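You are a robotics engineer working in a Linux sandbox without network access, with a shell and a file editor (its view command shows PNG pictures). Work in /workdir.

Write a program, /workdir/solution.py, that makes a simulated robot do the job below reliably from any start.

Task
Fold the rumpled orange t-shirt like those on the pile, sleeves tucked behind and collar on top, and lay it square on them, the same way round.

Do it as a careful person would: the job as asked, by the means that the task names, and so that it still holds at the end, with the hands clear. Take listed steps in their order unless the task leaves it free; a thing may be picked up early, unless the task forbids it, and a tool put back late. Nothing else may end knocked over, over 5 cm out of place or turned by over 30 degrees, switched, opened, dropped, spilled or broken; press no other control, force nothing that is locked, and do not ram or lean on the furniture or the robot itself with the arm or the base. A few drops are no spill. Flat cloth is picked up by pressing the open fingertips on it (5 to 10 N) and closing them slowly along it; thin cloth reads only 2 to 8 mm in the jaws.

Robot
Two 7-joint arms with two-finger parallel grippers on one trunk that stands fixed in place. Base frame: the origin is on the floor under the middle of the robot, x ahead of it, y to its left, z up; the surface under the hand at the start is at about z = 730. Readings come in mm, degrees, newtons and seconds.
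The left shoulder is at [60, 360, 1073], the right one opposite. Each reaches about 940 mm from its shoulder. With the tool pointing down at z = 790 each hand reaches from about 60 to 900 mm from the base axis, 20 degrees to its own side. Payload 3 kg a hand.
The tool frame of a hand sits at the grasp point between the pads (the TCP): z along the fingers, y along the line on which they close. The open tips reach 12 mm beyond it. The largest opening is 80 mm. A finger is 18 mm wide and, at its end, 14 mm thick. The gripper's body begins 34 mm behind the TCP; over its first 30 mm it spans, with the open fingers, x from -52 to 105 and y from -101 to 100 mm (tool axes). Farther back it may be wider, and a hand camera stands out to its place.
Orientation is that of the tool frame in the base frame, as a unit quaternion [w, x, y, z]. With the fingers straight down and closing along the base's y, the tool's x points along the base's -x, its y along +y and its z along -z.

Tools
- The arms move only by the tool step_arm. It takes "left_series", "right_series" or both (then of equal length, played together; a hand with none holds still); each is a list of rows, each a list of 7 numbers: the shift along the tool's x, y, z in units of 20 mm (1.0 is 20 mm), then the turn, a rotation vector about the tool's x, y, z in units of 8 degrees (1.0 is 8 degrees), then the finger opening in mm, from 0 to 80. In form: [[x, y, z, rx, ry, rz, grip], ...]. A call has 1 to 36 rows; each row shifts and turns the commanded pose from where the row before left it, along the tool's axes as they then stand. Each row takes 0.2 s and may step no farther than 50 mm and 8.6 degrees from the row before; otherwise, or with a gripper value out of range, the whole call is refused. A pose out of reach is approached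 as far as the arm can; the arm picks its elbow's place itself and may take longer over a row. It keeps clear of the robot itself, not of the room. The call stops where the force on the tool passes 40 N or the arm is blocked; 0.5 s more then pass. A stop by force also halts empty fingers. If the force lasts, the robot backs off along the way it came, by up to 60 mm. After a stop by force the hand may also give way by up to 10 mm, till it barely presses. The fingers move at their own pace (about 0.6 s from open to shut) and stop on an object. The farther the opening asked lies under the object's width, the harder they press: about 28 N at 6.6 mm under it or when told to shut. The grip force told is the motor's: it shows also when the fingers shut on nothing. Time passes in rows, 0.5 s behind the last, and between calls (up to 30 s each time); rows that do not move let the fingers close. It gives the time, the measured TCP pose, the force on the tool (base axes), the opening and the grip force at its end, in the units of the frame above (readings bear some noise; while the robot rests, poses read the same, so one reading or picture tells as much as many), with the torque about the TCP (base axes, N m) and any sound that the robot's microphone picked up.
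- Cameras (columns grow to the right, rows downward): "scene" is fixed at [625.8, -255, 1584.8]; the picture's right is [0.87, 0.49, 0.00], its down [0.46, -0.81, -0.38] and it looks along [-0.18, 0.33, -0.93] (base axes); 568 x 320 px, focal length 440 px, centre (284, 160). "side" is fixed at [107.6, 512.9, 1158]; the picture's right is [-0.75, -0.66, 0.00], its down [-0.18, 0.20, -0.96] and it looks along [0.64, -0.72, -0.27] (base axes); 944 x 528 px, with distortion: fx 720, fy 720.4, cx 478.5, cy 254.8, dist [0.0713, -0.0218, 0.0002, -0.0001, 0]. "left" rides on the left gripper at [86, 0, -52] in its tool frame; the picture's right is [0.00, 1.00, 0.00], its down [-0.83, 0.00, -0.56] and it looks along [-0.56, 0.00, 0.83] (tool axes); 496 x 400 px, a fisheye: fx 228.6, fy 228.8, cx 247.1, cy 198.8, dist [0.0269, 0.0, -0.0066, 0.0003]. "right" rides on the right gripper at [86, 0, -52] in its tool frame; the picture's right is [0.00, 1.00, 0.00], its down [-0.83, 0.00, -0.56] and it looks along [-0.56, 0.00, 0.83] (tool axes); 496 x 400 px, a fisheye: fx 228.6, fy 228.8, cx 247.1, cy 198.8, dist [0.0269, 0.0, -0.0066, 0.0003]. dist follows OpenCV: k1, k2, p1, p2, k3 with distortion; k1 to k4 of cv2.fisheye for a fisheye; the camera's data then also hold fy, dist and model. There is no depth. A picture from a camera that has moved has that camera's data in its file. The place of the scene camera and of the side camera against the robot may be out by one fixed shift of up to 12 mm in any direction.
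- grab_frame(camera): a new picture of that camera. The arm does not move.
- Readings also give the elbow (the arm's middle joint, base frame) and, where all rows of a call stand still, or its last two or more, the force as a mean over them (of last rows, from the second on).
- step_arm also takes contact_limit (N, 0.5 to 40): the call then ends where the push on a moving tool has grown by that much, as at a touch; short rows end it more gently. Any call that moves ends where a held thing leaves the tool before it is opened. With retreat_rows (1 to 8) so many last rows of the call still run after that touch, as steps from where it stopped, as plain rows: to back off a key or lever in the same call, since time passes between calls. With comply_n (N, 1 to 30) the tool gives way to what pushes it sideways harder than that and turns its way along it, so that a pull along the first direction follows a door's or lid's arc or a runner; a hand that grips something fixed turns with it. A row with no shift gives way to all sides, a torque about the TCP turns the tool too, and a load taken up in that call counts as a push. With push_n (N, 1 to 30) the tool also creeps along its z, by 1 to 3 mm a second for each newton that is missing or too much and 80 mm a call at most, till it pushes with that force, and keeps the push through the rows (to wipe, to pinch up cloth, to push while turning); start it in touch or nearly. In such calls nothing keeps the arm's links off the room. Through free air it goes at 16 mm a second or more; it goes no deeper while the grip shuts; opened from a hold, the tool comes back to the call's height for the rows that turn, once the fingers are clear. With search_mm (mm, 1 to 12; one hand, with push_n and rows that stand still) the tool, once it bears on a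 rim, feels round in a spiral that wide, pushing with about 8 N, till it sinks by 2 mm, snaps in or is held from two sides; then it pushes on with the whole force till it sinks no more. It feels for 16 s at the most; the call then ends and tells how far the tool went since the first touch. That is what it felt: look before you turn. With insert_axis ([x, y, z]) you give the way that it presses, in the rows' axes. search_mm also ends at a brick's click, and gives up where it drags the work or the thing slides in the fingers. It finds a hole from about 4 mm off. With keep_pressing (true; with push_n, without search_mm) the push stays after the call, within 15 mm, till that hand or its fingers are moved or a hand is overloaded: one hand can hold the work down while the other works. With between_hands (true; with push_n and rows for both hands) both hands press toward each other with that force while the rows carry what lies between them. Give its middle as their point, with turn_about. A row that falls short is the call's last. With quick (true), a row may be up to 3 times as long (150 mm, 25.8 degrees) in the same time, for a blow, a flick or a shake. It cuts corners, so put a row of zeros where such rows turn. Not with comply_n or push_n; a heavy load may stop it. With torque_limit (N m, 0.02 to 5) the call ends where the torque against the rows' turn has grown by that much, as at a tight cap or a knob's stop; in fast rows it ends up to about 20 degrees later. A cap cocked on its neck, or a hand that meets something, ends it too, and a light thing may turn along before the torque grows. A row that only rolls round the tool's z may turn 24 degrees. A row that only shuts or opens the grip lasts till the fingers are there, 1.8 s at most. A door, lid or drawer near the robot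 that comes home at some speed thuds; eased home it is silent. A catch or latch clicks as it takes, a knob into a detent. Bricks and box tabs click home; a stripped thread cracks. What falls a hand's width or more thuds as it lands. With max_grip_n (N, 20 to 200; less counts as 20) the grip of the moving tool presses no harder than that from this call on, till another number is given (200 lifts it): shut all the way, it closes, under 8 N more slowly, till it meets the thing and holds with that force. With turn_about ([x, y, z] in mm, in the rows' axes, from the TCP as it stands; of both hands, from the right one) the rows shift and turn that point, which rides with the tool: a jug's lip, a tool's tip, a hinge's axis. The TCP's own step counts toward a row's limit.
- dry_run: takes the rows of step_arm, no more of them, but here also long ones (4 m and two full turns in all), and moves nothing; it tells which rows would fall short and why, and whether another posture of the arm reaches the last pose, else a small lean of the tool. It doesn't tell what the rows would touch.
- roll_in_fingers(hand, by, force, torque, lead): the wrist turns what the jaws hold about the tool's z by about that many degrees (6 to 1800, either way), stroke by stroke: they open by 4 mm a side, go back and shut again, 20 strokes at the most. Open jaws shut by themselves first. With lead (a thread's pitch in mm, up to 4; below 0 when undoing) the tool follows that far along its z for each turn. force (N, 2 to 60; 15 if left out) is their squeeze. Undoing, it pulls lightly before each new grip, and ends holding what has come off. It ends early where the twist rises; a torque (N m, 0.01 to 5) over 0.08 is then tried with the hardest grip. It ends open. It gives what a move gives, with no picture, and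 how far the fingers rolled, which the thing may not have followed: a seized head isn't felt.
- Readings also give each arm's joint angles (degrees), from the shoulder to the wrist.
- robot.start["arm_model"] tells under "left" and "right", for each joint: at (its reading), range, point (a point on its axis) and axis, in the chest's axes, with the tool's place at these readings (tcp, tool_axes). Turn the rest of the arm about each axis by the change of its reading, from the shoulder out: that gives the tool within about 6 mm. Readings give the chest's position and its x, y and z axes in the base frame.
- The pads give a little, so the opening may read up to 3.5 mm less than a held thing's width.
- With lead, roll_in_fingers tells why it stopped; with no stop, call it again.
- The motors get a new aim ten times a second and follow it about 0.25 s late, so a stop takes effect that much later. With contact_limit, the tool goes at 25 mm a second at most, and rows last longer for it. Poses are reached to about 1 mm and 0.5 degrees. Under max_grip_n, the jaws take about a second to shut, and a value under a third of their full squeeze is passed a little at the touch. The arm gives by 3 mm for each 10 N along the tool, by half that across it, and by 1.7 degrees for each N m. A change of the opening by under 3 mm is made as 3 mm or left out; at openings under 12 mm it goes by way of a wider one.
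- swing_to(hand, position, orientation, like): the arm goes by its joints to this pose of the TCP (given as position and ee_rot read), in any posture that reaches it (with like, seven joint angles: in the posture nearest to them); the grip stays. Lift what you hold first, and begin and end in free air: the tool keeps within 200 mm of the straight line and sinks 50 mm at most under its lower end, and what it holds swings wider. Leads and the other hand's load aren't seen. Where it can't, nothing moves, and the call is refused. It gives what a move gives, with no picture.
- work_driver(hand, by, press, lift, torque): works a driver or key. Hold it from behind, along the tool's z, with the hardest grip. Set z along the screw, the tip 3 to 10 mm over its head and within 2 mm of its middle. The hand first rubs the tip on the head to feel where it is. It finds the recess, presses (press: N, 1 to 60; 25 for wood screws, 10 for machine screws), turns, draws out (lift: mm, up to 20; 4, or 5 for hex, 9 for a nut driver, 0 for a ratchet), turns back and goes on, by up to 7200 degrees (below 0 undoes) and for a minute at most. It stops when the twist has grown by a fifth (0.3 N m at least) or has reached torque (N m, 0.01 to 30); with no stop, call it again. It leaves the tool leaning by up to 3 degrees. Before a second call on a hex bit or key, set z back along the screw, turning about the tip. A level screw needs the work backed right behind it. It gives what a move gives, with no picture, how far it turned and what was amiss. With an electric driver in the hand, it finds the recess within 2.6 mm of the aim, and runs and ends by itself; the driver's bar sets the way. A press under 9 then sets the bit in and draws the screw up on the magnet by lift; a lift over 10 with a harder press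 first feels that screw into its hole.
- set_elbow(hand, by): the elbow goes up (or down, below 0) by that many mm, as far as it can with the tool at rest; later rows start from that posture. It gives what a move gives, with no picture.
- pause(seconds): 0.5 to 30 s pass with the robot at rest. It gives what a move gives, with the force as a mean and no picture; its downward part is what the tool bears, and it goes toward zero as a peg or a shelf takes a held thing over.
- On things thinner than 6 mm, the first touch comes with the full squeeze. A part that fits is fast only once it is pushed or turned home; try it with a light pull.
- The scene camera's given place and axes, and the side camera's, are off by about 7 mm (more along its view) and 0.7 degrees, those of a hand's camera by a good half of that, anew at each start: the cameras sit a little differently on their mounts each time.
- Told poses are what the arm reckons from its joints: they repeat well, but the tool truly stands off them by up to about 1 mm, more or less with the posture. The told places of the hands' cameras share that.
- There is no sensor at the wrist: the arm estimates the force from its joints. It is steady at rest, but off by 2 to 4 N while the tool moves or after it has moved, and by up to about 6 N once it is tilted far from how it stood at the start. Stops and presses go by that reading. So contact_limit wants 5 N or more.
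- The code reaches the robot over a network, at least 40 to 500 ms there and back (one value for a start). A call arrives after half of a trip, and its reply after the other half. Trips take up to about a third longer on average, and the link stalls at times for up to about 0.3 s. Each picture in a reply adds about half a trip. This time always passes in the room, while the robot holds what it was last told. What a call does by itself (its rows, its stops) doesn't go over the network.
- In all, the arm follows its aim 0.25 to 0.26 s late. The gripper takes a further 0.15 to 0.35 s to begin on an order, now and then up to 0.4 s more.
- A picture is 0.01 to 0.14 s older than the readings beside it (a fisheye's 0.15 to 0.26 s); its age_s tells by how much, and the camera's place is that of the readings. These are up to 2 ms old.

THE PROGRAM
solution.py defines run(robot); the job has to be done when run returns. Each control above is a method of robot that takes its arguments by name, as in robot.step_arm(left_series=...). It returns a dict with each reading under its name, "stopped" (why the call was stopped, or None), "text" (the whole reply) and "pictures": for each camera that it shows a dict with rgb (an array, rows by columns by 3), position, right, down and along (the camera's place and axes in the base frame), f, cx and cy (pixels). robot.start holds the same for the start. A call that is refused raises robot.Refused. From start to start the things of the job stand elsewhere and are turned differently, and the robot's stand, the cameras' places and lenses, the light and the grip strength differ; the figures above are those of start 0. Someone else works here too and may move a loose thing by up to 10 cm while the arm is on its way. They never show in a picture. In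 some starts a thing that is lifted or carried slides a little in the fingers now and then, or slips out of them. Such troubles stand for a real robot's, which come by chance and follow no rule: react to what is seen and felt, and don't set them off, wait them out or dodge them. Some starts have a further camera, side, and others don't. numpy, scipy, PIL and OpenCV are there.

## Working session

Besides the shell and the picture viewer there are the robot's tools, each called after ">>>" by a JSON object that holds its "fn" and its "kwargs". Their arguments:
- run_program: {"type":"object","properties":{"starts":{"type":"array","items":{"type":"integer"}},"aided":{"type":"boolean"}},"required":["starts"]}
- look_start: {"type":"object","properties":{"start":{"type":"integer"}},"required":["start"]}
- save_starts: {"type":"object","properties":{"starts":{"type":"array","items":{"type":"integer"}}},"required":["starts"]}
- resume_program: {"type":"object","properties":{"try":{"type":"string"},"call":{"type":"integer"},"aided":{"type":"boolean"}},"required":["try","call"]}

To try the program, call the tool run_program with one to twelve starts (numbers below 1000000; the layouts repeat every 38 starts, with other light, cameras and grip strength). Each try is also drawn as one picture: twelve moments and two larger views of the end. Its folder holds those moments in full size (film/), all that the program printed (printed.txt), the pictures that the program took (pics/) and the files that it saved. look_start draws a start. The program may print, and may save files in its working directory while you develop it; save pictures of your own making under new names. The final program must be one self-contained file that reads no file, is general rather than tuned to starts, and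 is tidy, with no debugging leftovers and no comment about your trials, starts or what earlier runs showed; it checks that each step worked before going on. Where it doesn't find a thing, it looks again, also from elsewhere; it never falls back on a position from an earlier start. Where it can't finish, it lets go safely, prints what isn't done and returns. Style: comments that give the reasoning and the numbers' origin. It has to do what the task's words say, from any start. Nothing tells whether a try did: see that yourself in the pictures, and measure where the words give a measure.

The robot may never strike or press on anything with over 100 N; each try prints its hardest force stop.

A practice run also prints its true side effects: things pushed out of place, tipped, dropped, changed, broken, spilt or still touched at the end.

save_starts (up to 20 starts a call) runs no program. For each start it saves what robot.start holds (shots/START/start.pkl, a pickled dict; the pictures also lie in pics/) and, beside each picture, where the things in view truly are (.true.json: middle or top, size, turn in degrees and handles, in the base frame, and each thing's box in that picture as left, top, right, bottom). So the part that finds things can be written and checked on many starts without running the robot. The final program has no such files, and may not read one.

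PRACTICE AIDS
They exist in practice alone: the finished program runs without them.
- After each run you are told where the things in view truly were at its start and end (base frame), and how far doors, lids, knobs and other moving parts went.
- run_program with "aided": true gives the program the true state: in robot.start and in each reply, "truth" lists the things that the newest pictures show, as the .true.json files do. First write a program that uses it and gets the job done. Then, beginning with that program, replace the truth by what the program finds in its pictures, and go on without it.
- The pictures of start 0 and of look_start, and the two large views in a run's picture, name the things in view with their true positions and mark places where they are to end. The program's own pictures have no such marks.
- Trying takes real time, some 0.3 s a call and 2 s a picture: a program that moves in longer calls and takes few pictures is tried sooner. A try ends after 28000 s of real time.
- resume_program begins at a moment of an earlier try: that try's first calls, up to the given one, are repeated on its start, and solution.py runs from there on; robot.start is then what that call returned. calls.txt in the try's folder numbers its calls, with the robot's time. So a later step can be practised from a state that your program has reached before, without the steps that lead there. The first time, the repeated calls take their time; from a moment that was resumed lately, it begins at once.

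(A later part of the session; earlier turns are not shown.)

```bash
cd /workdir; cat src/b_vision.py src/b2_shape.py src/b3_finding.py; cat dev/t12.py; cat dev/score.py
```

```text
# ---------------------------------------------------------------- seeing

CELL = 2.0                              # mm a pixel in the plan view, about what the cameras resolve
PLAN_X = np.arange(100.0, 1260.0, CELL)     # rows of the plan view
PLAN_Y = np.arange(-1000.0, 900.0, CELL)    # its columns


def project(camera, points):
    """Pixels of base-frame points in a hand's fisheye, and whether each is in free view."""
    ray = points - camera["position"]
    x, y, z = ray @ camera["right"], ray @ camera["down"], ray @ camera["along"]
    r = np.hypot(x, y) + 1e-9
    angle = np.arctan2(r, z)
    bent = angle * np.polyval([*camera["dist"][::-1], 1.0], angle ** 2)
    u = camera["cx"] + camera["f"] * bent * x / r
    v = camera["cy"] + camera["fy"] * bent * y / r
    height, width = camera["rgb"].shape[:2]
    inside = (angle < 1.02) & (u > 2) & (u < width - 3) & (v > 2) & (v < height - 3)
    # The fingertips begin 13 degrees below the camera's axis, the gripper's body at 36;
    # open fingers leave a window of 14 degrees to each side between them.
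    below, aside = np.arctan2(y, z), np.arctan2(abs(x), z)
    free = (below < np.radians(13)) | ((below < np.radians(35)) & (aside < np.radians(14)))
    return u, v, inside & free


def balanced(rgb):
    """Colours as shares of the grey table's, which takes out exposure and colour cast."""
    pixels = rgb.reshape(-1, 3)[::7].astype(np.float32) + 1
    grey = pixels[(np.ptp(pixels, axis=1) < 0.3 * pixels.max(1)) & (pixels.mean(1) > 60)]
    if len(grey) < 100:
        grey = pixels
    bright = grey.mean(1)
    table = np.median(grey[bright >= np.median(bright)], 0)
    return (rgb.astype(np.float32) + 3) / (table + 3)


class Plan:
    """The pictures of one moment, laid on a level plane at the given height."""

    def __init__(self, cameras, height, screen=None):
        """screen: the corners of a box, behind which nothing counts as seen."""
        self.cameras = cameras
        grid = np.stack(np.broadcast_arrays(PLAN_X[:, None], PLAN_Y[None], height), -1).astype(np.float32)
        total, weight = 0.0, 0.0
        for camera in cameras:
            u, v, free = project(camera, grid)
            if screen is not None:
                eye = np.asarray(camera["position"])
                shade = eye[:2] + (screen - eye)[:, :2] * ((height - eye[2]) / (screen[:, 2:] - eye[2]))
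                free &= ~filled(cv2.convexHull(shade.astype(np.float32))[:, 0])
            colour = cv2.remap(balanced(camera["rgb"]), u.astype(np.float32), v.astype(np.float32), cv2.INTER_LINEAR)
            # Steep views count most: raised cloth is displaced least in them.
            ray = grid - camera["position"]
            share = free * (ray[..., 2] ** 2 / np.sum(ray ** 2, -1)) ** 6
            total, weight = total + colour * share[..., None], weight + share
        self.seen = weight > 1e-7
        self.colour = np.where(self.seen[..., None], total / np.maximum(weight, 1e-7)[..., None], 1.0).astype(np.float32)
        smooth = cv2.GaussianBlur(self.colour, (0, 0), 0.8)
        self.light = smooth.mean(2)
        self.red = np.log(smooth[..., 0] / smooth[..., 1])
        self.yellow = np.log(smooth[..., 1] / smooth[..., 2])
        # Against the table, red and yellow read 0.5 and 0.55 on the cloth, 0.22 and 0.35 on
        # wicker, and 0.07 and 0.3 on the print's cream ground.
        self.orange = (self.red > 0.31) & (self.yellow > 0.12)
        self.cream = opened((self.red < 0.14) & (self.red > -0.03) & (self.yellow > 0.17) & (self.light > 0.6), 3)

    def garments(self):
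        """Filled masks of all orange things."""
        printed = grown(self.cream & grown(opened(self.orange, 5), 40), 10) & (self.yellow > 0.17)
        cloth = self.orange | printed
        cloth = opened(cv2.morphologyEx(cloth.astype(np.uint8), cv2.MORPH_CLOSE, disc(2)), 2)
        found = []
        for contour in cv2.findContours(cloth.astype(np.uint8), cv2.RETR_EXTERNAL, cv2.CHAIN_APPROX_NONE)[0]:
            mask = cv2.drawContours(np.zeros(cloth.shape, np.uint8), [contour], -1, 1, -1) > 0
            if area(mask & self.orange) > 2500:
                found.append(mask)
        return found

    def prints(self):
        """Middle and heading (toward the collar) of each whole print: an oval of about 112 x 143 mm,
        lying across the chest, with a green dot on the collar's side."""
        ground = cv2.morphologyEx(self.cream.astype(np.uint8), cv2.MORPH_CLOSE, disc(8))
        found = []
        for contour in cv2.findContours(ground, cv2.RETR_EXTERNAL, cv2.CHAIN_APPROX_NONE)[0]:
            if cv2.contourArea(contour) * CELL ** 2 < 5000:
                continue
            oval = cv2.fillConvexPoly(np.zeros_like(ground), cv2.convexHull(contour), 1) > 0
            green = points_of(oval & (self.red < -0.15) & (self.yellow > 0.05))
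            if 8500 < area(oval) < 17000 and len(green) > 10:
                points = points_of(oval)
                middle = points.mean(0)
                by_dot = heading(green.mean(0) - middle)
                by_oval = wrap(heading(np.linalg.eigh(np.cov(points.T))[1][:, 0]), by_dot, 180)
                # A slanting view shears the two headings opposite ways, so their mean holds.
                found.append((middle, (by_dot + by_oval) / 2 + 1.3))
        return found


def disc(radius):
    n = 2 * int(round(radius / CELL)) + 1
    return cv2.getStructuringElement(cv2.MORPH_ELLIPSE, (n, n))


def opened(mask, radius):
    return cv2.morphologyEx(mask.astype(np.uint8), cv2.MORPH_OPEN, disc(radius)) > 0


def grown(mask, radius):
    return cv2.distanceTransform((~mask).astype(np.uint8), cv2.DIST_L2, 5) <= radius / CELL


def area(mask):
    return float(np.count_nonzero(mask)) * CELL ** 2


def points_of(mask):
    return np.stack([PLAN_X[rows], PLAN_Y[columns]], 1)


def outline(mask):
    contours = cv2.findContours(mask.astype(np.uint8), cv2.RETR_EXTERNAL, cv2.CHAIN_APPROX_NONE)[0]
    pixels = max(contours, key=len)[:, 0]
    return np.stack([PLAN_X[pixels[:, 1]], PLAN_Y[pixels[:, 0]]], 1)


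def filled(polygon):
    pixels = (np.asarray(polygon)[:, ::-1] - [PLAN_Y[0], PLAN_X[0]]) / CELL
    mask = np.zeros((len(PLAN_X), len(PLAN_Y)), np.uint8)
    return cv2.fillPoly(mask, [np.round(pixels * 8).astype(np.int32)], 1, shift=3) > 0


def tip_direction(mask, tip, radius=45.0):
    """The way that a tip of the outline points."""
    points = points_of(mask)
    return unit(tip - points[np.linalg.norm(points - tip, axis=1) < radius].mean(0))


# ---------------------------------------------------------------- the shirt's cut

# Measured on the shirt lying flat, in mm: (down from the collar, out from the middle line).
LENGTH, HALF_WIDTH = 488.0, 184.0
NECK, SHOULDER_SEAM, SLEEVE_TIP = (2.0, 57.0), (50.0, 150.0), (134.0, 267.0)
CUFF_END, ARMPIT = (217.0, 204.0), (204.0, 176.0)
HALF_CUT = np.array([(16.0, 0.0), (13.0, 35.0), NECK, (12.0, 68.0), SHOULDER_SEAM, (88.0, 215.0), SLEEVE_TIP,
                     CUFF_END, ARMPIT, (LENGTH, HALF_WIDTH), (LENGTH, 0.0)])
CUT = np.vstack([HALF_CUT, HALF_CUT[-2:0:-1] * [1, -1]])


def resampled(polygon, step=5.0):
    """Evenly spaced points of a closed outline, with their outward normals."""
    x, y = np.asarray(polygon, float).T
    if np.sum(x * np.roll(y, -1) - y * np.roll(x, -1)) < 0:
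        x, y = x[::-1], y[::-1]
    x, y = np.append(x, x[0]), np.append(y, y[0])
    run = np.concatenate([[0], np.cumsum(np.hypot(np.diff(x), np.diff(y)))])
    at = np.arange(0, run[-1], step)
    points = np.stack([np.interp(at, run, x), np.interp(at, run, y)], 1)
    along = np.roll(points, -2, 0) - np.roll(points, 2, 0)
    along /= np.linalg.norm(along, axis=1, keepdims=True) + 1e-9
    return points, along[:, ::-1] * [1, -1]


def turned(degrees):
    c, s = way(degrees)
    return np.array([[c, -s], [s, c]])


class Lie:
    """Where the cut lies best in an outline, of which only a part has to match."""

    def __init__(self, mask, cut=CUT, weights=None):
        self.mask = mask
        self.rim, self.normals = resampled(outline(mask))
        self.cut, self.cut_normals = resampled(cut)
        # Straight sides and hem match any fold line, so the shaped upper edge counts for more.
        self.weights = np.where(self.cut[:, 0] < CUFF_END[0] + 2, 1.0, 0.35)
        self.tree = cKDTree(self.rim)
        found = [self._refined(*guess) for guess in self._voted()]
        self.score, self.angle, self.origin, self.matched = max(found, key=lambda f: f[0])

    def _voted(self):
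        """Each pair of points with like normals votes for the shift that joins them."""
        peaks = []
        for angle in range(0, 360, 4):
            rotation = turned(angle)
            i, j = np.nonzero(self.cut_normals @ rotation.T @ self.normals.T > np.cos(np.radians(12)))
            shifts = self.rim[j] - self.cut[i] @ rotation.T
            cells = np.floor((shifts - shifts.min(0)) / 6).astype(int)
            votes = np.zeros(cells.max(0) + 1, np.float32)
            np.add.at(votes, tuple(cells.T), self.weights[i])
            votes = cv2.GaussianBlur(votes, (0, 0), 1.0)
            best = np.unravel_index(np.argmax(votes), votes.shape)
            peaks.append((votes[best], angle, shifts.min(0) + (np.array(best) + 0.5) * 6))
        return [p[1:] for p in sorted(peaks, key=lambda p: -p[0])[:14]]

    def _refined(self, angle, origin):
        for spread in (14, 12, 10, 8, 7, 6, 6, 6):
            arms, normals = self.cut @ turned(angle).T, self.cut_normals @ turned(angle).T
            distance, j = self.tree.query(arms + origin)
            matched = np.exp(-(distance / spread) ** 2 / 2) * (np.sum(normals * self.normals[j], 1) > 0.85)
            share = (matched * self.weights)[:, None]
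            rows = np.column_stack([normals, (arms[:, 0] * normals[:, 1] - arms[:, 1] * normals[:, 0]) / 200])
            error = np.sum((self.rim[j] - arms - origin) * normals, 1)
            step = np.linalg.solve(rows.T @ (rows * share) + 0.5 * np.eye(3), (rows * share).T @ error)
            origin, angle = origin + step[:2], angle + np.degrees(step[2] / 200)
        # Folds only take cloth inward, so what lies outside the cut speaks against a match.
        spilled = area(self.mask & ~grown(filled(self.cut @ turned(angle).T + origin), 12))
        return 5.0 * np.sum(share) - spilled / 150, wrap(angle), origin, matched

    def place(self, down, out):
        return self.origin + turned(self.angle) @ [down, out]

    def local(self, points):
        return (np.asarray(points) - self.origin) @ turned(self.angle)


# ---------------------------------------------------------------- finding things

PILE_TOP = TABLE + 41.0                 # two folded shirts
PILE_SIZE = np.array([244.0, 215.0])    # from fold to collar, and across
WIDTH = 214.0                           # between the side folds; they spread a little under the upper half


class Frame:
    """Axes of something that lies on the table: along its length, and across to the left of that."""

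    def __init__(self, origin, angle):
        self.origin, self.angle = np.asarray(origin, float), float(angle)
        self.along, self.across = way(angle), way(angle + 90)

    def place(self, along, across):
        return self.origin + along * self.along + across * self.across

    def local(self, points):
        return (np.asarray(points) - self.origin) @ turned(self.angle)

    def box(self, size=PILE_SIZE):
        return np.array([self.place(i * size[0] / 2, j * size[1] / 2) for i, j in ((1, 1), (1, -1), (-1, -1), (-1, 1))])

    def leftmost(self):
        return self.box()[:, 1].max()


def find_edge(cameras):
    """The x of the table's near edge: the last line at which the picture brightens over most of its
    width. Seen from above the table, what lies below hides 17 mm more behind that edge."""
    plan = Plan(cameras, TABLE)
    bare = plan.seen[:-6] & ~plan.orange[:-6] & ~plan.orange[6:]
    rises = np.mean(((plan.light[6:] > 1.07 * plan.light[:-6]) & bare)[:, abs(PLAN_Y) < 250], 1)
    rows = np.nonzero((rises > 0.55) & (PLAN_X[3:-3] < 600))[0]
    return PLAN_X[3 + rows[-1]] - 17 if len(rows) else None


def find_pile(camera, spot=None):
    """The pile by its print, which lies 57 mm from its middle and 10 mm under its highest point.
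    A shirt that lies open shows a print too, but has more cloth round it."""
    plan = Plan([camera], PILE_TOP - 10)
    piles = [Frame(middle + 57 * way(angle) - 4 * way(angle + 90), angle) for middle, angle in plan.prints()]

    def crowded(pile):
        ring = filled(pile.box(PILE_SIZE + 110)) & ~filled(pile.box(PILE_SIZE + 50))
        return area(ring & plan.orange) / area(ring)

    piles = [p for p in piles if crowded(p) < 0.35 and (spot is None or np.linalg.norm(p.origin - spot) < 200)]
    return min(piles, key=crowded) if piles else None


def stack_mask(plan, spot):
    stacks = [m for m in plan.garments() if np.linalg.norm(points_of(m).mean(0) - spot) < 200]
    if not stacks:
        raise Trouble("the pile does not show")
    return max(stacks, key=area)


def edge_point(mask, inside, direction):
    """Where a ray from inside a mask leaves it for good."""
    points = inside + np.arange(0.0, 400.0)[:, None] * direction
    cells = np.round((points - [PLAN_X[0], PLAN_Y[0]]) / CELL).astype(int)
    cells = np.clip(cells, 0, np.array(mask.shape) - 1)
    hits = np.nonzero(mask[cells[:, 0], cells[:, 1]])[0]
    if not len(hits):
        raise Trouble("no cloth where it should lie")
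    return points[hits[-1]]


def side_line(mask, frame, sign, stations):
    """How far out the cloth reaches on one side of a frame, at each station along it."""
    across = way(frame.angle + 90)
    return np.array([frame.local(edge_point(mask, frame.place(s, 0), sign * across))[1] for s in stations])


class OpenShirt(Lie):
    """The shirt lying open, collar to the left. Its near side is folded over on top, as the hands
    left it; the far side is the one that is pinched next."""

    def __init__(self, plan, mask):
        super().__init__(mask)
        if self.score < 360 or abs(wrap(self.angle + 90)) > 30:
            raise Trouble("the shirt does not lie open")
        self.face_up = area(opened(~grown(~mask, 10) & ~plan.orange, 3)) > 2500       # a fifth of the print
        self.along, self.out = way(self.angle), way(self.angle + 90)
        self.edge = outline(mask)
        down, self.aside = self.local(self.edge).T
        self.tip = np.argmin(np.where((self.aside > 15) & (self.aside < 105), down, np.inf))
        self.corner, near = (self.edge[np.argmax(self.edge @ (self.along + k * self.out))] for k in (0.8, -0.8))
        self.sleeve = self.edge[np.argmax(self.aside)]
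        # With nothing folded under, the hem's corner is square (it reads about 100 degrees) and
        # 502 mm from the collar's tip, and 270 to 320 mm of the hem show.
        wedge = 360 * area(mask & (np.hypot(PLAN_X[:, None] - self.corner[0], PLAN_Y - self.corner[1]) < 100)) / (np.pi * 100 ** 2)
        self.length, hem = np.linalg.norm(self.corner - [self.edge[self.tip], near], axis=1)
        self.smooth = self.length > 472 and 88 < wedge < 108 and hem > 245
        stations = np.arange(70.0, 421.0, 50.0)
        fold = np.array([self.aside[abs(down - s) < 5].min(initial=0) for s in stations])
        slope, offset = np.polyfit(stations, fold, 1)
        self.fold = Frame(self.place(0, offset), self.angle + np.degrees(slope))
        bow = abs(fold - offset - slope * stations).max()
        span = self.fold.local([self.edge[self.tip], self.sleeve, self.corner])[:, 1] - [NECK[1], SLEEVE_TIP[1], HALF_WIDTH]
        self.half_folded = self.smooth and not self.face_up and bow < 14 and np.all(abs(span - [104, 95, 90]) < [22, 50, 30])
        log('lie', round(self.score), round(self.angle), 'up', self.face_up, 'length', round(self.length), 'wedge', round(wedge), 'hem', round(hem), self.smooth,
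            'fold', fold.round().astype(int).tolist(), 'bow', round(bow), 'span', span.round(), self.half_folded)

    def line(self, out_top, out_hem):
        """Pinch places at the ends of a line down the far side, that far from the middle line at the
        shoulder and at the hem. They are measured off the collar's tip and the hem's corner, as
        pleats may lie between."""
        wanted = np.hypot(np.interp(out_top, HALF_CUT[2:6, 1], HALF_CUT[2:6, 0]) - NECK[0], out_top - NECK[1])
        miss = abs(np.linalg.norm(self.edge - self.edge[self.tip], axis=1) - wanted)
        top = self.edge[np.argmin(np.where(self.aside > self.aside[self.tip], miss, np.inf))]
        hem = edge_point(self.mask, self.corner - (HALF_WIDTH - 3 - out_hem) * self.out - 100 * self.along, self.along)
        return {"left": top + 16 * self.along, "right": hem - 16 * self.along}


class Folded(Frame):
    """The shirt with both sides folded in, which should be that long; the frame points from its middle
    to the collar, which lies to the left."""

    def __init__(self, plan, mask, length):
        super().__init__(points_of(mask).mean(0), 90)
        self.mask = mask
        self.length = np.ptp(self.local(points_of(mask))[:, 0])
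        stations = np.linspace(25 - self.length / 2, self.length / 2 - 65, 7)
        for _ in range(2):
            right, left = (side_line(mask, self, sign, stations) for sign in (-1, 1))
            slope, offset = np.polyfit(stations, (right + left) / 2, 1)
            super().__init__(self.place(0, offset), self.angle + np.degrees(slope))
        end, collar = np.percentile(self.local(points_of(mask))[:, 0], [1.0, 99.9]) - [3, 0]
        super().__init__(self.place((end + collar) / 2, 0), self.angle)
        self.length, self.widths = collar - end, left - right
        self.widest = abs(self.local(points_of(mask))[:, 1]).max()
        prints = [self.local(middle) for camera in plan.cameras for middle, _ in Plan([camera], TABLE + 20).prints()]
        log('folded', self.origin.round(), round(self.angle, 1), 'length', round(self.length), 'widths', self.widths.round().astype(int).tolist(), 'widest', round(self.widest), 'print', [p.round().tolist() for p in prints if abs(p).max() < 100])
        if abs(self.length - length) > 22 or abs(self.widths - 212).max() > 24 or abs(self.angle - 90) > 15:
            raise Trouble("the fold came out crooked")

    def end(self, half):
        """The end that is away from the collar, between two hands that far from the middle line: its
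        place along the frame, and how much farther out it lies at the hand on the frame's right."""
        right, left = (self.local(edge_point(self.mask, self.place(0, t), -self.along))[0] for t in (-half, half))
        return (left + right) / 2, np.clip((left - right) / 2, -12, 12)


def stack_faults(camera, pile):
    """What keeps the shirt from lying neatly on the pile, seen from above."""
    along, across = pile.local(outline(stack_mask(Plan([camera], PILE_TOP + 12), pile.origin))).T
    prints = [(pile.local(middle) + [57, 0], wrap(angle - pile.angle)) for middle, angle in Plan([camera], PILE_TOP + 26).prints()]
    log('stack along', round(along.min()), round(along.max()), 'across', round(across.min()), round(across.max()), 'print', [(p.round().tolist(), round(a, 1)) for p, a in prints])
    faults = []
    if max(abs(along).max() - PILE_SIZE[0] / 2, abs(across).max() - PILE_SIZE[1] / 2) > 25:
        faults.append("it reaches past the pile's edges")
    if not any(abs(offset).max() < 25 and abs(angle) < 12 for offset, angle in prints):
        faults.append("its print is not where the pile's was")
    return faults
import sys,glob,pickle,json,re,numpy as np,cv2
sys.path.insert(0,'/workdir/dev')
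src=''.join(open(f'/workdir/src/{f}.py').read() for f in ('a_motion','b_vision','b2_shape','b3_finding'))
def load(close):
    g={'log':lambda *a:None}; exec(src.replace('cv2.MORPH_CLOSE, disc(8))',f'cv2.MORPH_CLOSE, disc({close}))'),g); return g
G={c:load(c) for c in (8,2)}
def cam(f):
    j=json.load(open(f[:-4]+'.json')); j=j.get('camera',j) if isinstance(j.get('camera'),dict) else j
    c={k:np.array(v) if isinstance(v,list) else v for k,v in j.items()}; c['rgb']=cv2.imread(f)[:,:,::-1]; return c
print(json.load(open('runs/026_start12/pics/126_right.json')))
for f in ['runs/026_start12/pics/126_right.png','runs/026_start22/pics/150_right.png','runs/026_start22/pics/159_right.png']:
    for c,g in G.items():
        p=g['find_pile'](cam(f)); print(f,c,p and (p.origin.round(),round(p.angle,1)))
err={8:[],2:[]}
for d in sorted(glob.glob('runs/02[0-36]_start*')):
    t=re.findall(r'P(\[[-\d,]+\])(-?\d+)',open(d+'/log.txt').read())
    fs=glob.glob(d+'/d01_heap.pkl')
    if not t or not fs: continue
    cams=pickle.load(open(fs[0],'rb'))
    for k in (1,3):
        for c,g in G.items():
            p=g['find_pile'](cams[k]); err[c].append([*(p.local(eval(t[0][0]))),p.angle-float(t[0][1])] if p else [np.nan]*3)
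for c in err:
    e=np.array(err[c])
    for k in (0,1): print(c,k,'missed',np.isnan(e[k::2,0]).sum(),'of',len(e)//2,np.nanmedian(e[k::2],0).round(1),np.nanstd(e[k::2],0).round(1),np.nanmax(abs(e[k::2]),0).round(1))
"true end state in the pile's frame, from the last logged picture"
import sys,glob,re,numpy as np
def way(a): return np.array([np.cos(np.radians(a)),np.sin(np.radians(a))])
for d in sorted(glob.glob(f'/workdir/runs/{sys.argv[1]}_start*'),key=lambda d:int(d.split('start')[1])):
    L=[l for l in open(d+'/log.txt') if ' pic ' in l and 'corners' in l and ' P[' in l]
    if not L: continue
    l=L[-1]; g=lambda k:np.array(eval(re.search(r'\b'+k+r'=(\S+)',l).group(1)),float)
    P=re.findall(r'P(\[[-\d,]+\])(-?\d+)',l)[0]; o=np.array(eval(P[0])); a=float(P[1])
    f=lambda p:np.column_stack([(np.atleast_2d(p)[:,:2]-o)@way(a),(np.atleast_2d(p)[:,:2]-o)@way(a+90),np.atleast_2d(p)[:,2]-771]).round().astype(int)
    c=f(g('corners')); c=c[np.argsort(np.arctan2(c[:,1],c[:,0]))]
    print(d.split('start')[1],'corners',str(c.tolist()).replace(' ',''),'top',g('top_z')-771,'hem',str(f(g('own_corners'))[:2].tolist()).replace(' ',''),'neck',f(g('neck'))[0],g('lies_open'))
```

```bash
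cd /workdir; ls dev runs | head -200; cat dev/sheet.py dev/brief.sh dev/mid.py
```

```text
dev:
a_motion_014.py
a_motion_015.py
a_motion_017.py
b3_finding_018.py
b3_finding_019.py
basket.py
brief.sh
build.sh
c_job_010.py
c_job_014.py
c_job_015.py
c_job_016.py
c_job_017.py
c_job_018.py
c_job_019.py
c_job_021.py
c_job_022.py
c_job_023.py
cam.py
crop.py
ed.py
ends.py
fails.sh
fake.py
fake2.py
fake3.py
fake_script.py
hang.py
hemp.py
kin.py
layouts.pkl
layouts.py
lib0.py
mid.py
mont.py
routes.py
score.py
sh.py
sheet.py
show.py
sides.py
sol_008.py
sol_018.py
stages.py
summ.py
t1.py
t10.py
t11.py
t12.py
t2.py
t3.py
t4.py
t5.py
t6.py
t7.py
t8.py
t9.py
tails.py
v1.py
v2.py
v3.py
v4.py
x_push.py
x_push2.py
x_rehearse.py
zoom.py

runs:
002_start1
004_start0
005_start0
005_start22
005_start9
006_start9
007_start0
007_start1
007_start10
007_start11
007_start13
007_start16
007_start2
007_start26
007_start28
007_start3
007_start6
007_start7
008_start0
008_start1
008_start10
008_start11
008_start13
008_start16
008_start2
008_start26
008_start28
008_start3
008_start6
008_start7
009_start0
010_start0
010_start1
010_start10
010_start11
010_start13
010_start16
010_start2
010_start26
010_start28
010_start3
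010_start6
010_start7
011_start0
011_start1
011_start10
011_start11
011_start2
011_start3
011_start6
011_start7
012_start0
012_start1
012_start10
012_start11
012_start13
012_start16
012_start2
012_start26
012_start28
012_start3
012_start6
012_start7
013_start0
013_start6
014_start0
014_start1
014_start10
014_start11
014_start13
014_start16
014_start2
014_start26
014_start28
014_start3
014_start6
014_start7
015_start0
015_start1
015_start10
015_start11
015_start13
015_start16
015_start2
015_start26
015_start28
015_start3
015_start6
015_start7
016_start0
016_start1
016_start10
016_start11
016_start13
016_start16
016_start2
016_start26
016_start28
016_start3
016_start6
016_start7
017_start0
017_start1
017_start10
017_start11
017_start13
017_start16
017_start2
017_start26
017_start28
017_start3
017_start6
017_start7
018_start1
018_start11
018_start13
018_start17
018_start2
018_start21
018_start25
018_start26
018_start28
018_start3
018_start30
018_start7
019_start0
019_start1
019_start10
019_start11
019_start13
019_start21
"sheet.py RUN starts(comma|all) glob [cols] [half-size mm] [scale]: crops of the plan pictures round the shirt, one row a start"
import sys,glob,os,re,cv2,numpy as np,pickle
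sys.path.insert(0,'/workdir/dev')
from zoom import *
run=sys.argv[1]; starts=sorted(int(d.split('start')[1]) for d in glob.glob(f'/workdir/runs/{run}_start*')) if sys.argv[2]=='all' else list(map(int,sys.argv[2].split(',')))
pat=re.compile(sys.argv[3]); cols=int(sys.argv[4]); half=float(sys.argv[5]) if len(sys.argv)>5 else 310; sc=float(sys.argv[6]) if len(sys.argv)>6 else 0.55
N=int(2*half*sc); ims=[]
for n in starts:
    d=f'/workdir/runs/{run}_start{n}/'
    fs=sorted((f for f in os.listdir(d) if re.match(r'[ds]\d\d_',f) and not f.endswith('png') and pat.search(f)),key=lambda f:f[1:3])
    for f in fs:
        if f.endswith('pkl'):
            cams=pickle.load(open(d+f,'rb')); z=785 if 'end' in f or 'pile' in f else 737
            plan=Plan(cams,float(z)); g=plan.garments()
            if 'end' in f or 'pile' in f: m=max(g,key=lambda m:area(m&plan.cream))
            else: m=max(g,key=lambda m:points_of(m)[:,1].mean()+area(m)/1000)
            p=points_of(m); c=(p.min(0)+p.max(0))/2
            im=ortho(cams,c[0]-half,c[0]+half,c[1]-half,c[1]+half,z,sc,False)
        else:
            im=cv2.imread(d+f); h,w=im.shape[:2]; k=N/min(w,int(h*1.3)); im=cv2.resize(im,None,fx=k,fy=k,interpolation=cv2.INTER_AREA); x=max(0,(im.shape[1]-N)//2); im=im[:,x:x+N]
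        o=np.zeros((N,N,3),np.uint8); o[:min(N,im.shape[0]),:min(N,im.shape[1])]=im[:N,:N]
        cv2.putText(o,f'{n} {f[:-4]}',(4,14),0,0.5,(0,130,0),2); ims.append(o)
while len(ims)%cols: ims.append(ims[0]*0)
cv2.imwrite('/workdir/view/a.jpg',np.vstack([np.hstack(ims[i:i+cols]) for i in range(0,len(ims),cols)]),[1,88])
# brief.sh RUN regex starts...
r=$1; p=$2; shift; shift
for s in "$@"; do echo "== $s"; grep -E "^($p)" /workdir/runs/${r}_start$s/log.txt | sed 's/np.float64//g; s/\(\.[0-9]\)[0-9]*/\1/g' | uniq | awk '/^pinched/{printf "%s ", substr($0,9); next} {print}' | tr -d "'" | sed 's/left: /L/g; s/right: /R/g; s/the force on the tool passed its limit.*measured one/FORCE/; s/; the commanded pose is now the measured one//' | cut -c1-230; done
import sys,glob,re,pickle,cv2,numpy as np
sys.path.insert(0,'/workdir/dev')
from zoom import *
exec(open('/workdir/src/b2_shape.py').read()+open('/workdir/src/b3_finding.py').read())
ims=[]
for n in sys.argv[2].split(','):
    d=f'/workdir/runs/{sys.argv[1]}_start{n}/'; L=open(d+'log.txt').read().split('\n')
    s=[l for l in L if l.startswith('folded')][0]; m=re.match(r'folded \[\s*([-\d.]+)\s+([-\d.]+)\s*\] ([\d.]+)',s); f=Frame([float(m[1]),float(m[2])],float(m[3]))
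    h=[l for l in L if l.startswith('half collar')][0]; m=re.match(r'half collar \[\s*([-\d.]+)\s+([-\d.]+)',h); c=np.array([float(m[1]),float(m[2])])
    print(n,s[7:90],h[12:])
    for tag in ('strip','hem','packet'):
        cams=pickle.load(open(sorted(glob.glob(d+f'd*_{tag}.pkl'))[0],'rb')); o=c-[0,110]; half=170; sc=0.9
        im=np.ascontiguousarray(ortho(cams,o[0]-half,o[0]+half,o[1]-half,o[1]+half,738,sc,False))
        px=lambda p:(int((o[1]+half-p[1])*sc),int((o[0]+half-p[0])*sc))
        for t in (-107,0,107): cv2.line(im,px(f.place(-300,t)),px(f.place(300,t)),(255,0,0),1)
        cv2.putText(im,n+' '+tag,(4,14),0,0.5,(0,130,0),2); ims.append(im[:305,:305])
while len(ims)%6: ims.append(ims[0]*0)
cv2.imwrite('/workdir/view/a.jpg',np.vstack([np.hstack(ims[i:i+6]) for i in range(0,len(ims),6)]),[1,88])
```

```bash
cd /workdir; python3 dev/sheet.py 026 all 'd\d\d_strip' 4 270 0.88; cp view/a.jpg view/strip026.jpg; python3 dev/sheet.py 026 all 'd\d\d_end' 6 170 0.95; python3 dev/score.py 026
```

```text
0 corners [[-133,-84,22],[89,-121,-5],[124,53,3],[-129,108,15]] top 40.0 hem [[39,98,2],[54,-73,2]] neck [107   1   2] 0.3
5 corners [[-117,-111,24],[94,-106,21],[81,116,-18],[-129,119,-4]] top 37.0 hem [[52,113,-10],[82,-77,11]] neck [104  11   2] 0.31
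6 corners [[-133,-115,18],[97,-112,-6],[90,110,13],[-132,97,22]] top 36.0 hem [[62,81,12],[59,-112,-4]] neck [117   9   2] 0.33
11 corners [[-111,-108,26],[93,-116,-1],[112,89,19],[-104,110,23]] top 45.0 hem [[95,90,6],[68,-74,14]] neck [120   0   0] 0.3
12 corners [[-45,-121,20],[126,12,7],[-5,169,-22],[-188,41,-11]] top 36.0 hem [[-40,139,-29],[76,32,2]] neck [ 66 110  -5] 0.31
14 corners [[-110,-107,18],[107,-112,5],[110,108,7],[-127,102,16]] top 37.0 hem [[56,82,5],[71,-81,11]] neck [124   7  -3] 0.31
19 corners [[86,716,34],[56,791,10],[24,590,-39],[-69,697,141]] top 262.0 hem [[-12,712,237],[-29,728,-31]] neck [-49 695 198] 0.1
22 corners [[-586,346,-39],[-382,220,-16],[-685,204,-20],[-523,52,-16]] top 10.0 hem [[-589,319,-25],[-657,220,-19]] neck [-611  277  -37] 0.28
25 corners [[-116,-111,20],[101,-92,1],[69,125,11],[-138,114,-4]] top 35.0 hem [[38,96,13],[90,-51,2]] neck [104  17   2] 0.31
30 corners [[-149,-90,-2],[53,-116,5],[70,131,-32],[-127,127,-21]] top 36.0 hem [[71,111,-25],[55,-51,17]] neck [88 -3  2] 0.31
32 corners [[-104,-111,7],[105,-104,5],[98,116,9],[-118,110,8]] top 39.0 hem [[77,78,11],[83,-71,4]] neck [119  15  -1] 0.31
33 corners [[-125,-98,13],[86,-108,7],[99,99,13],[-122,113,11]] top 39.0 hem [[67,77,2],[82,-67,5]] neck [109  12   2] 0.29
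```

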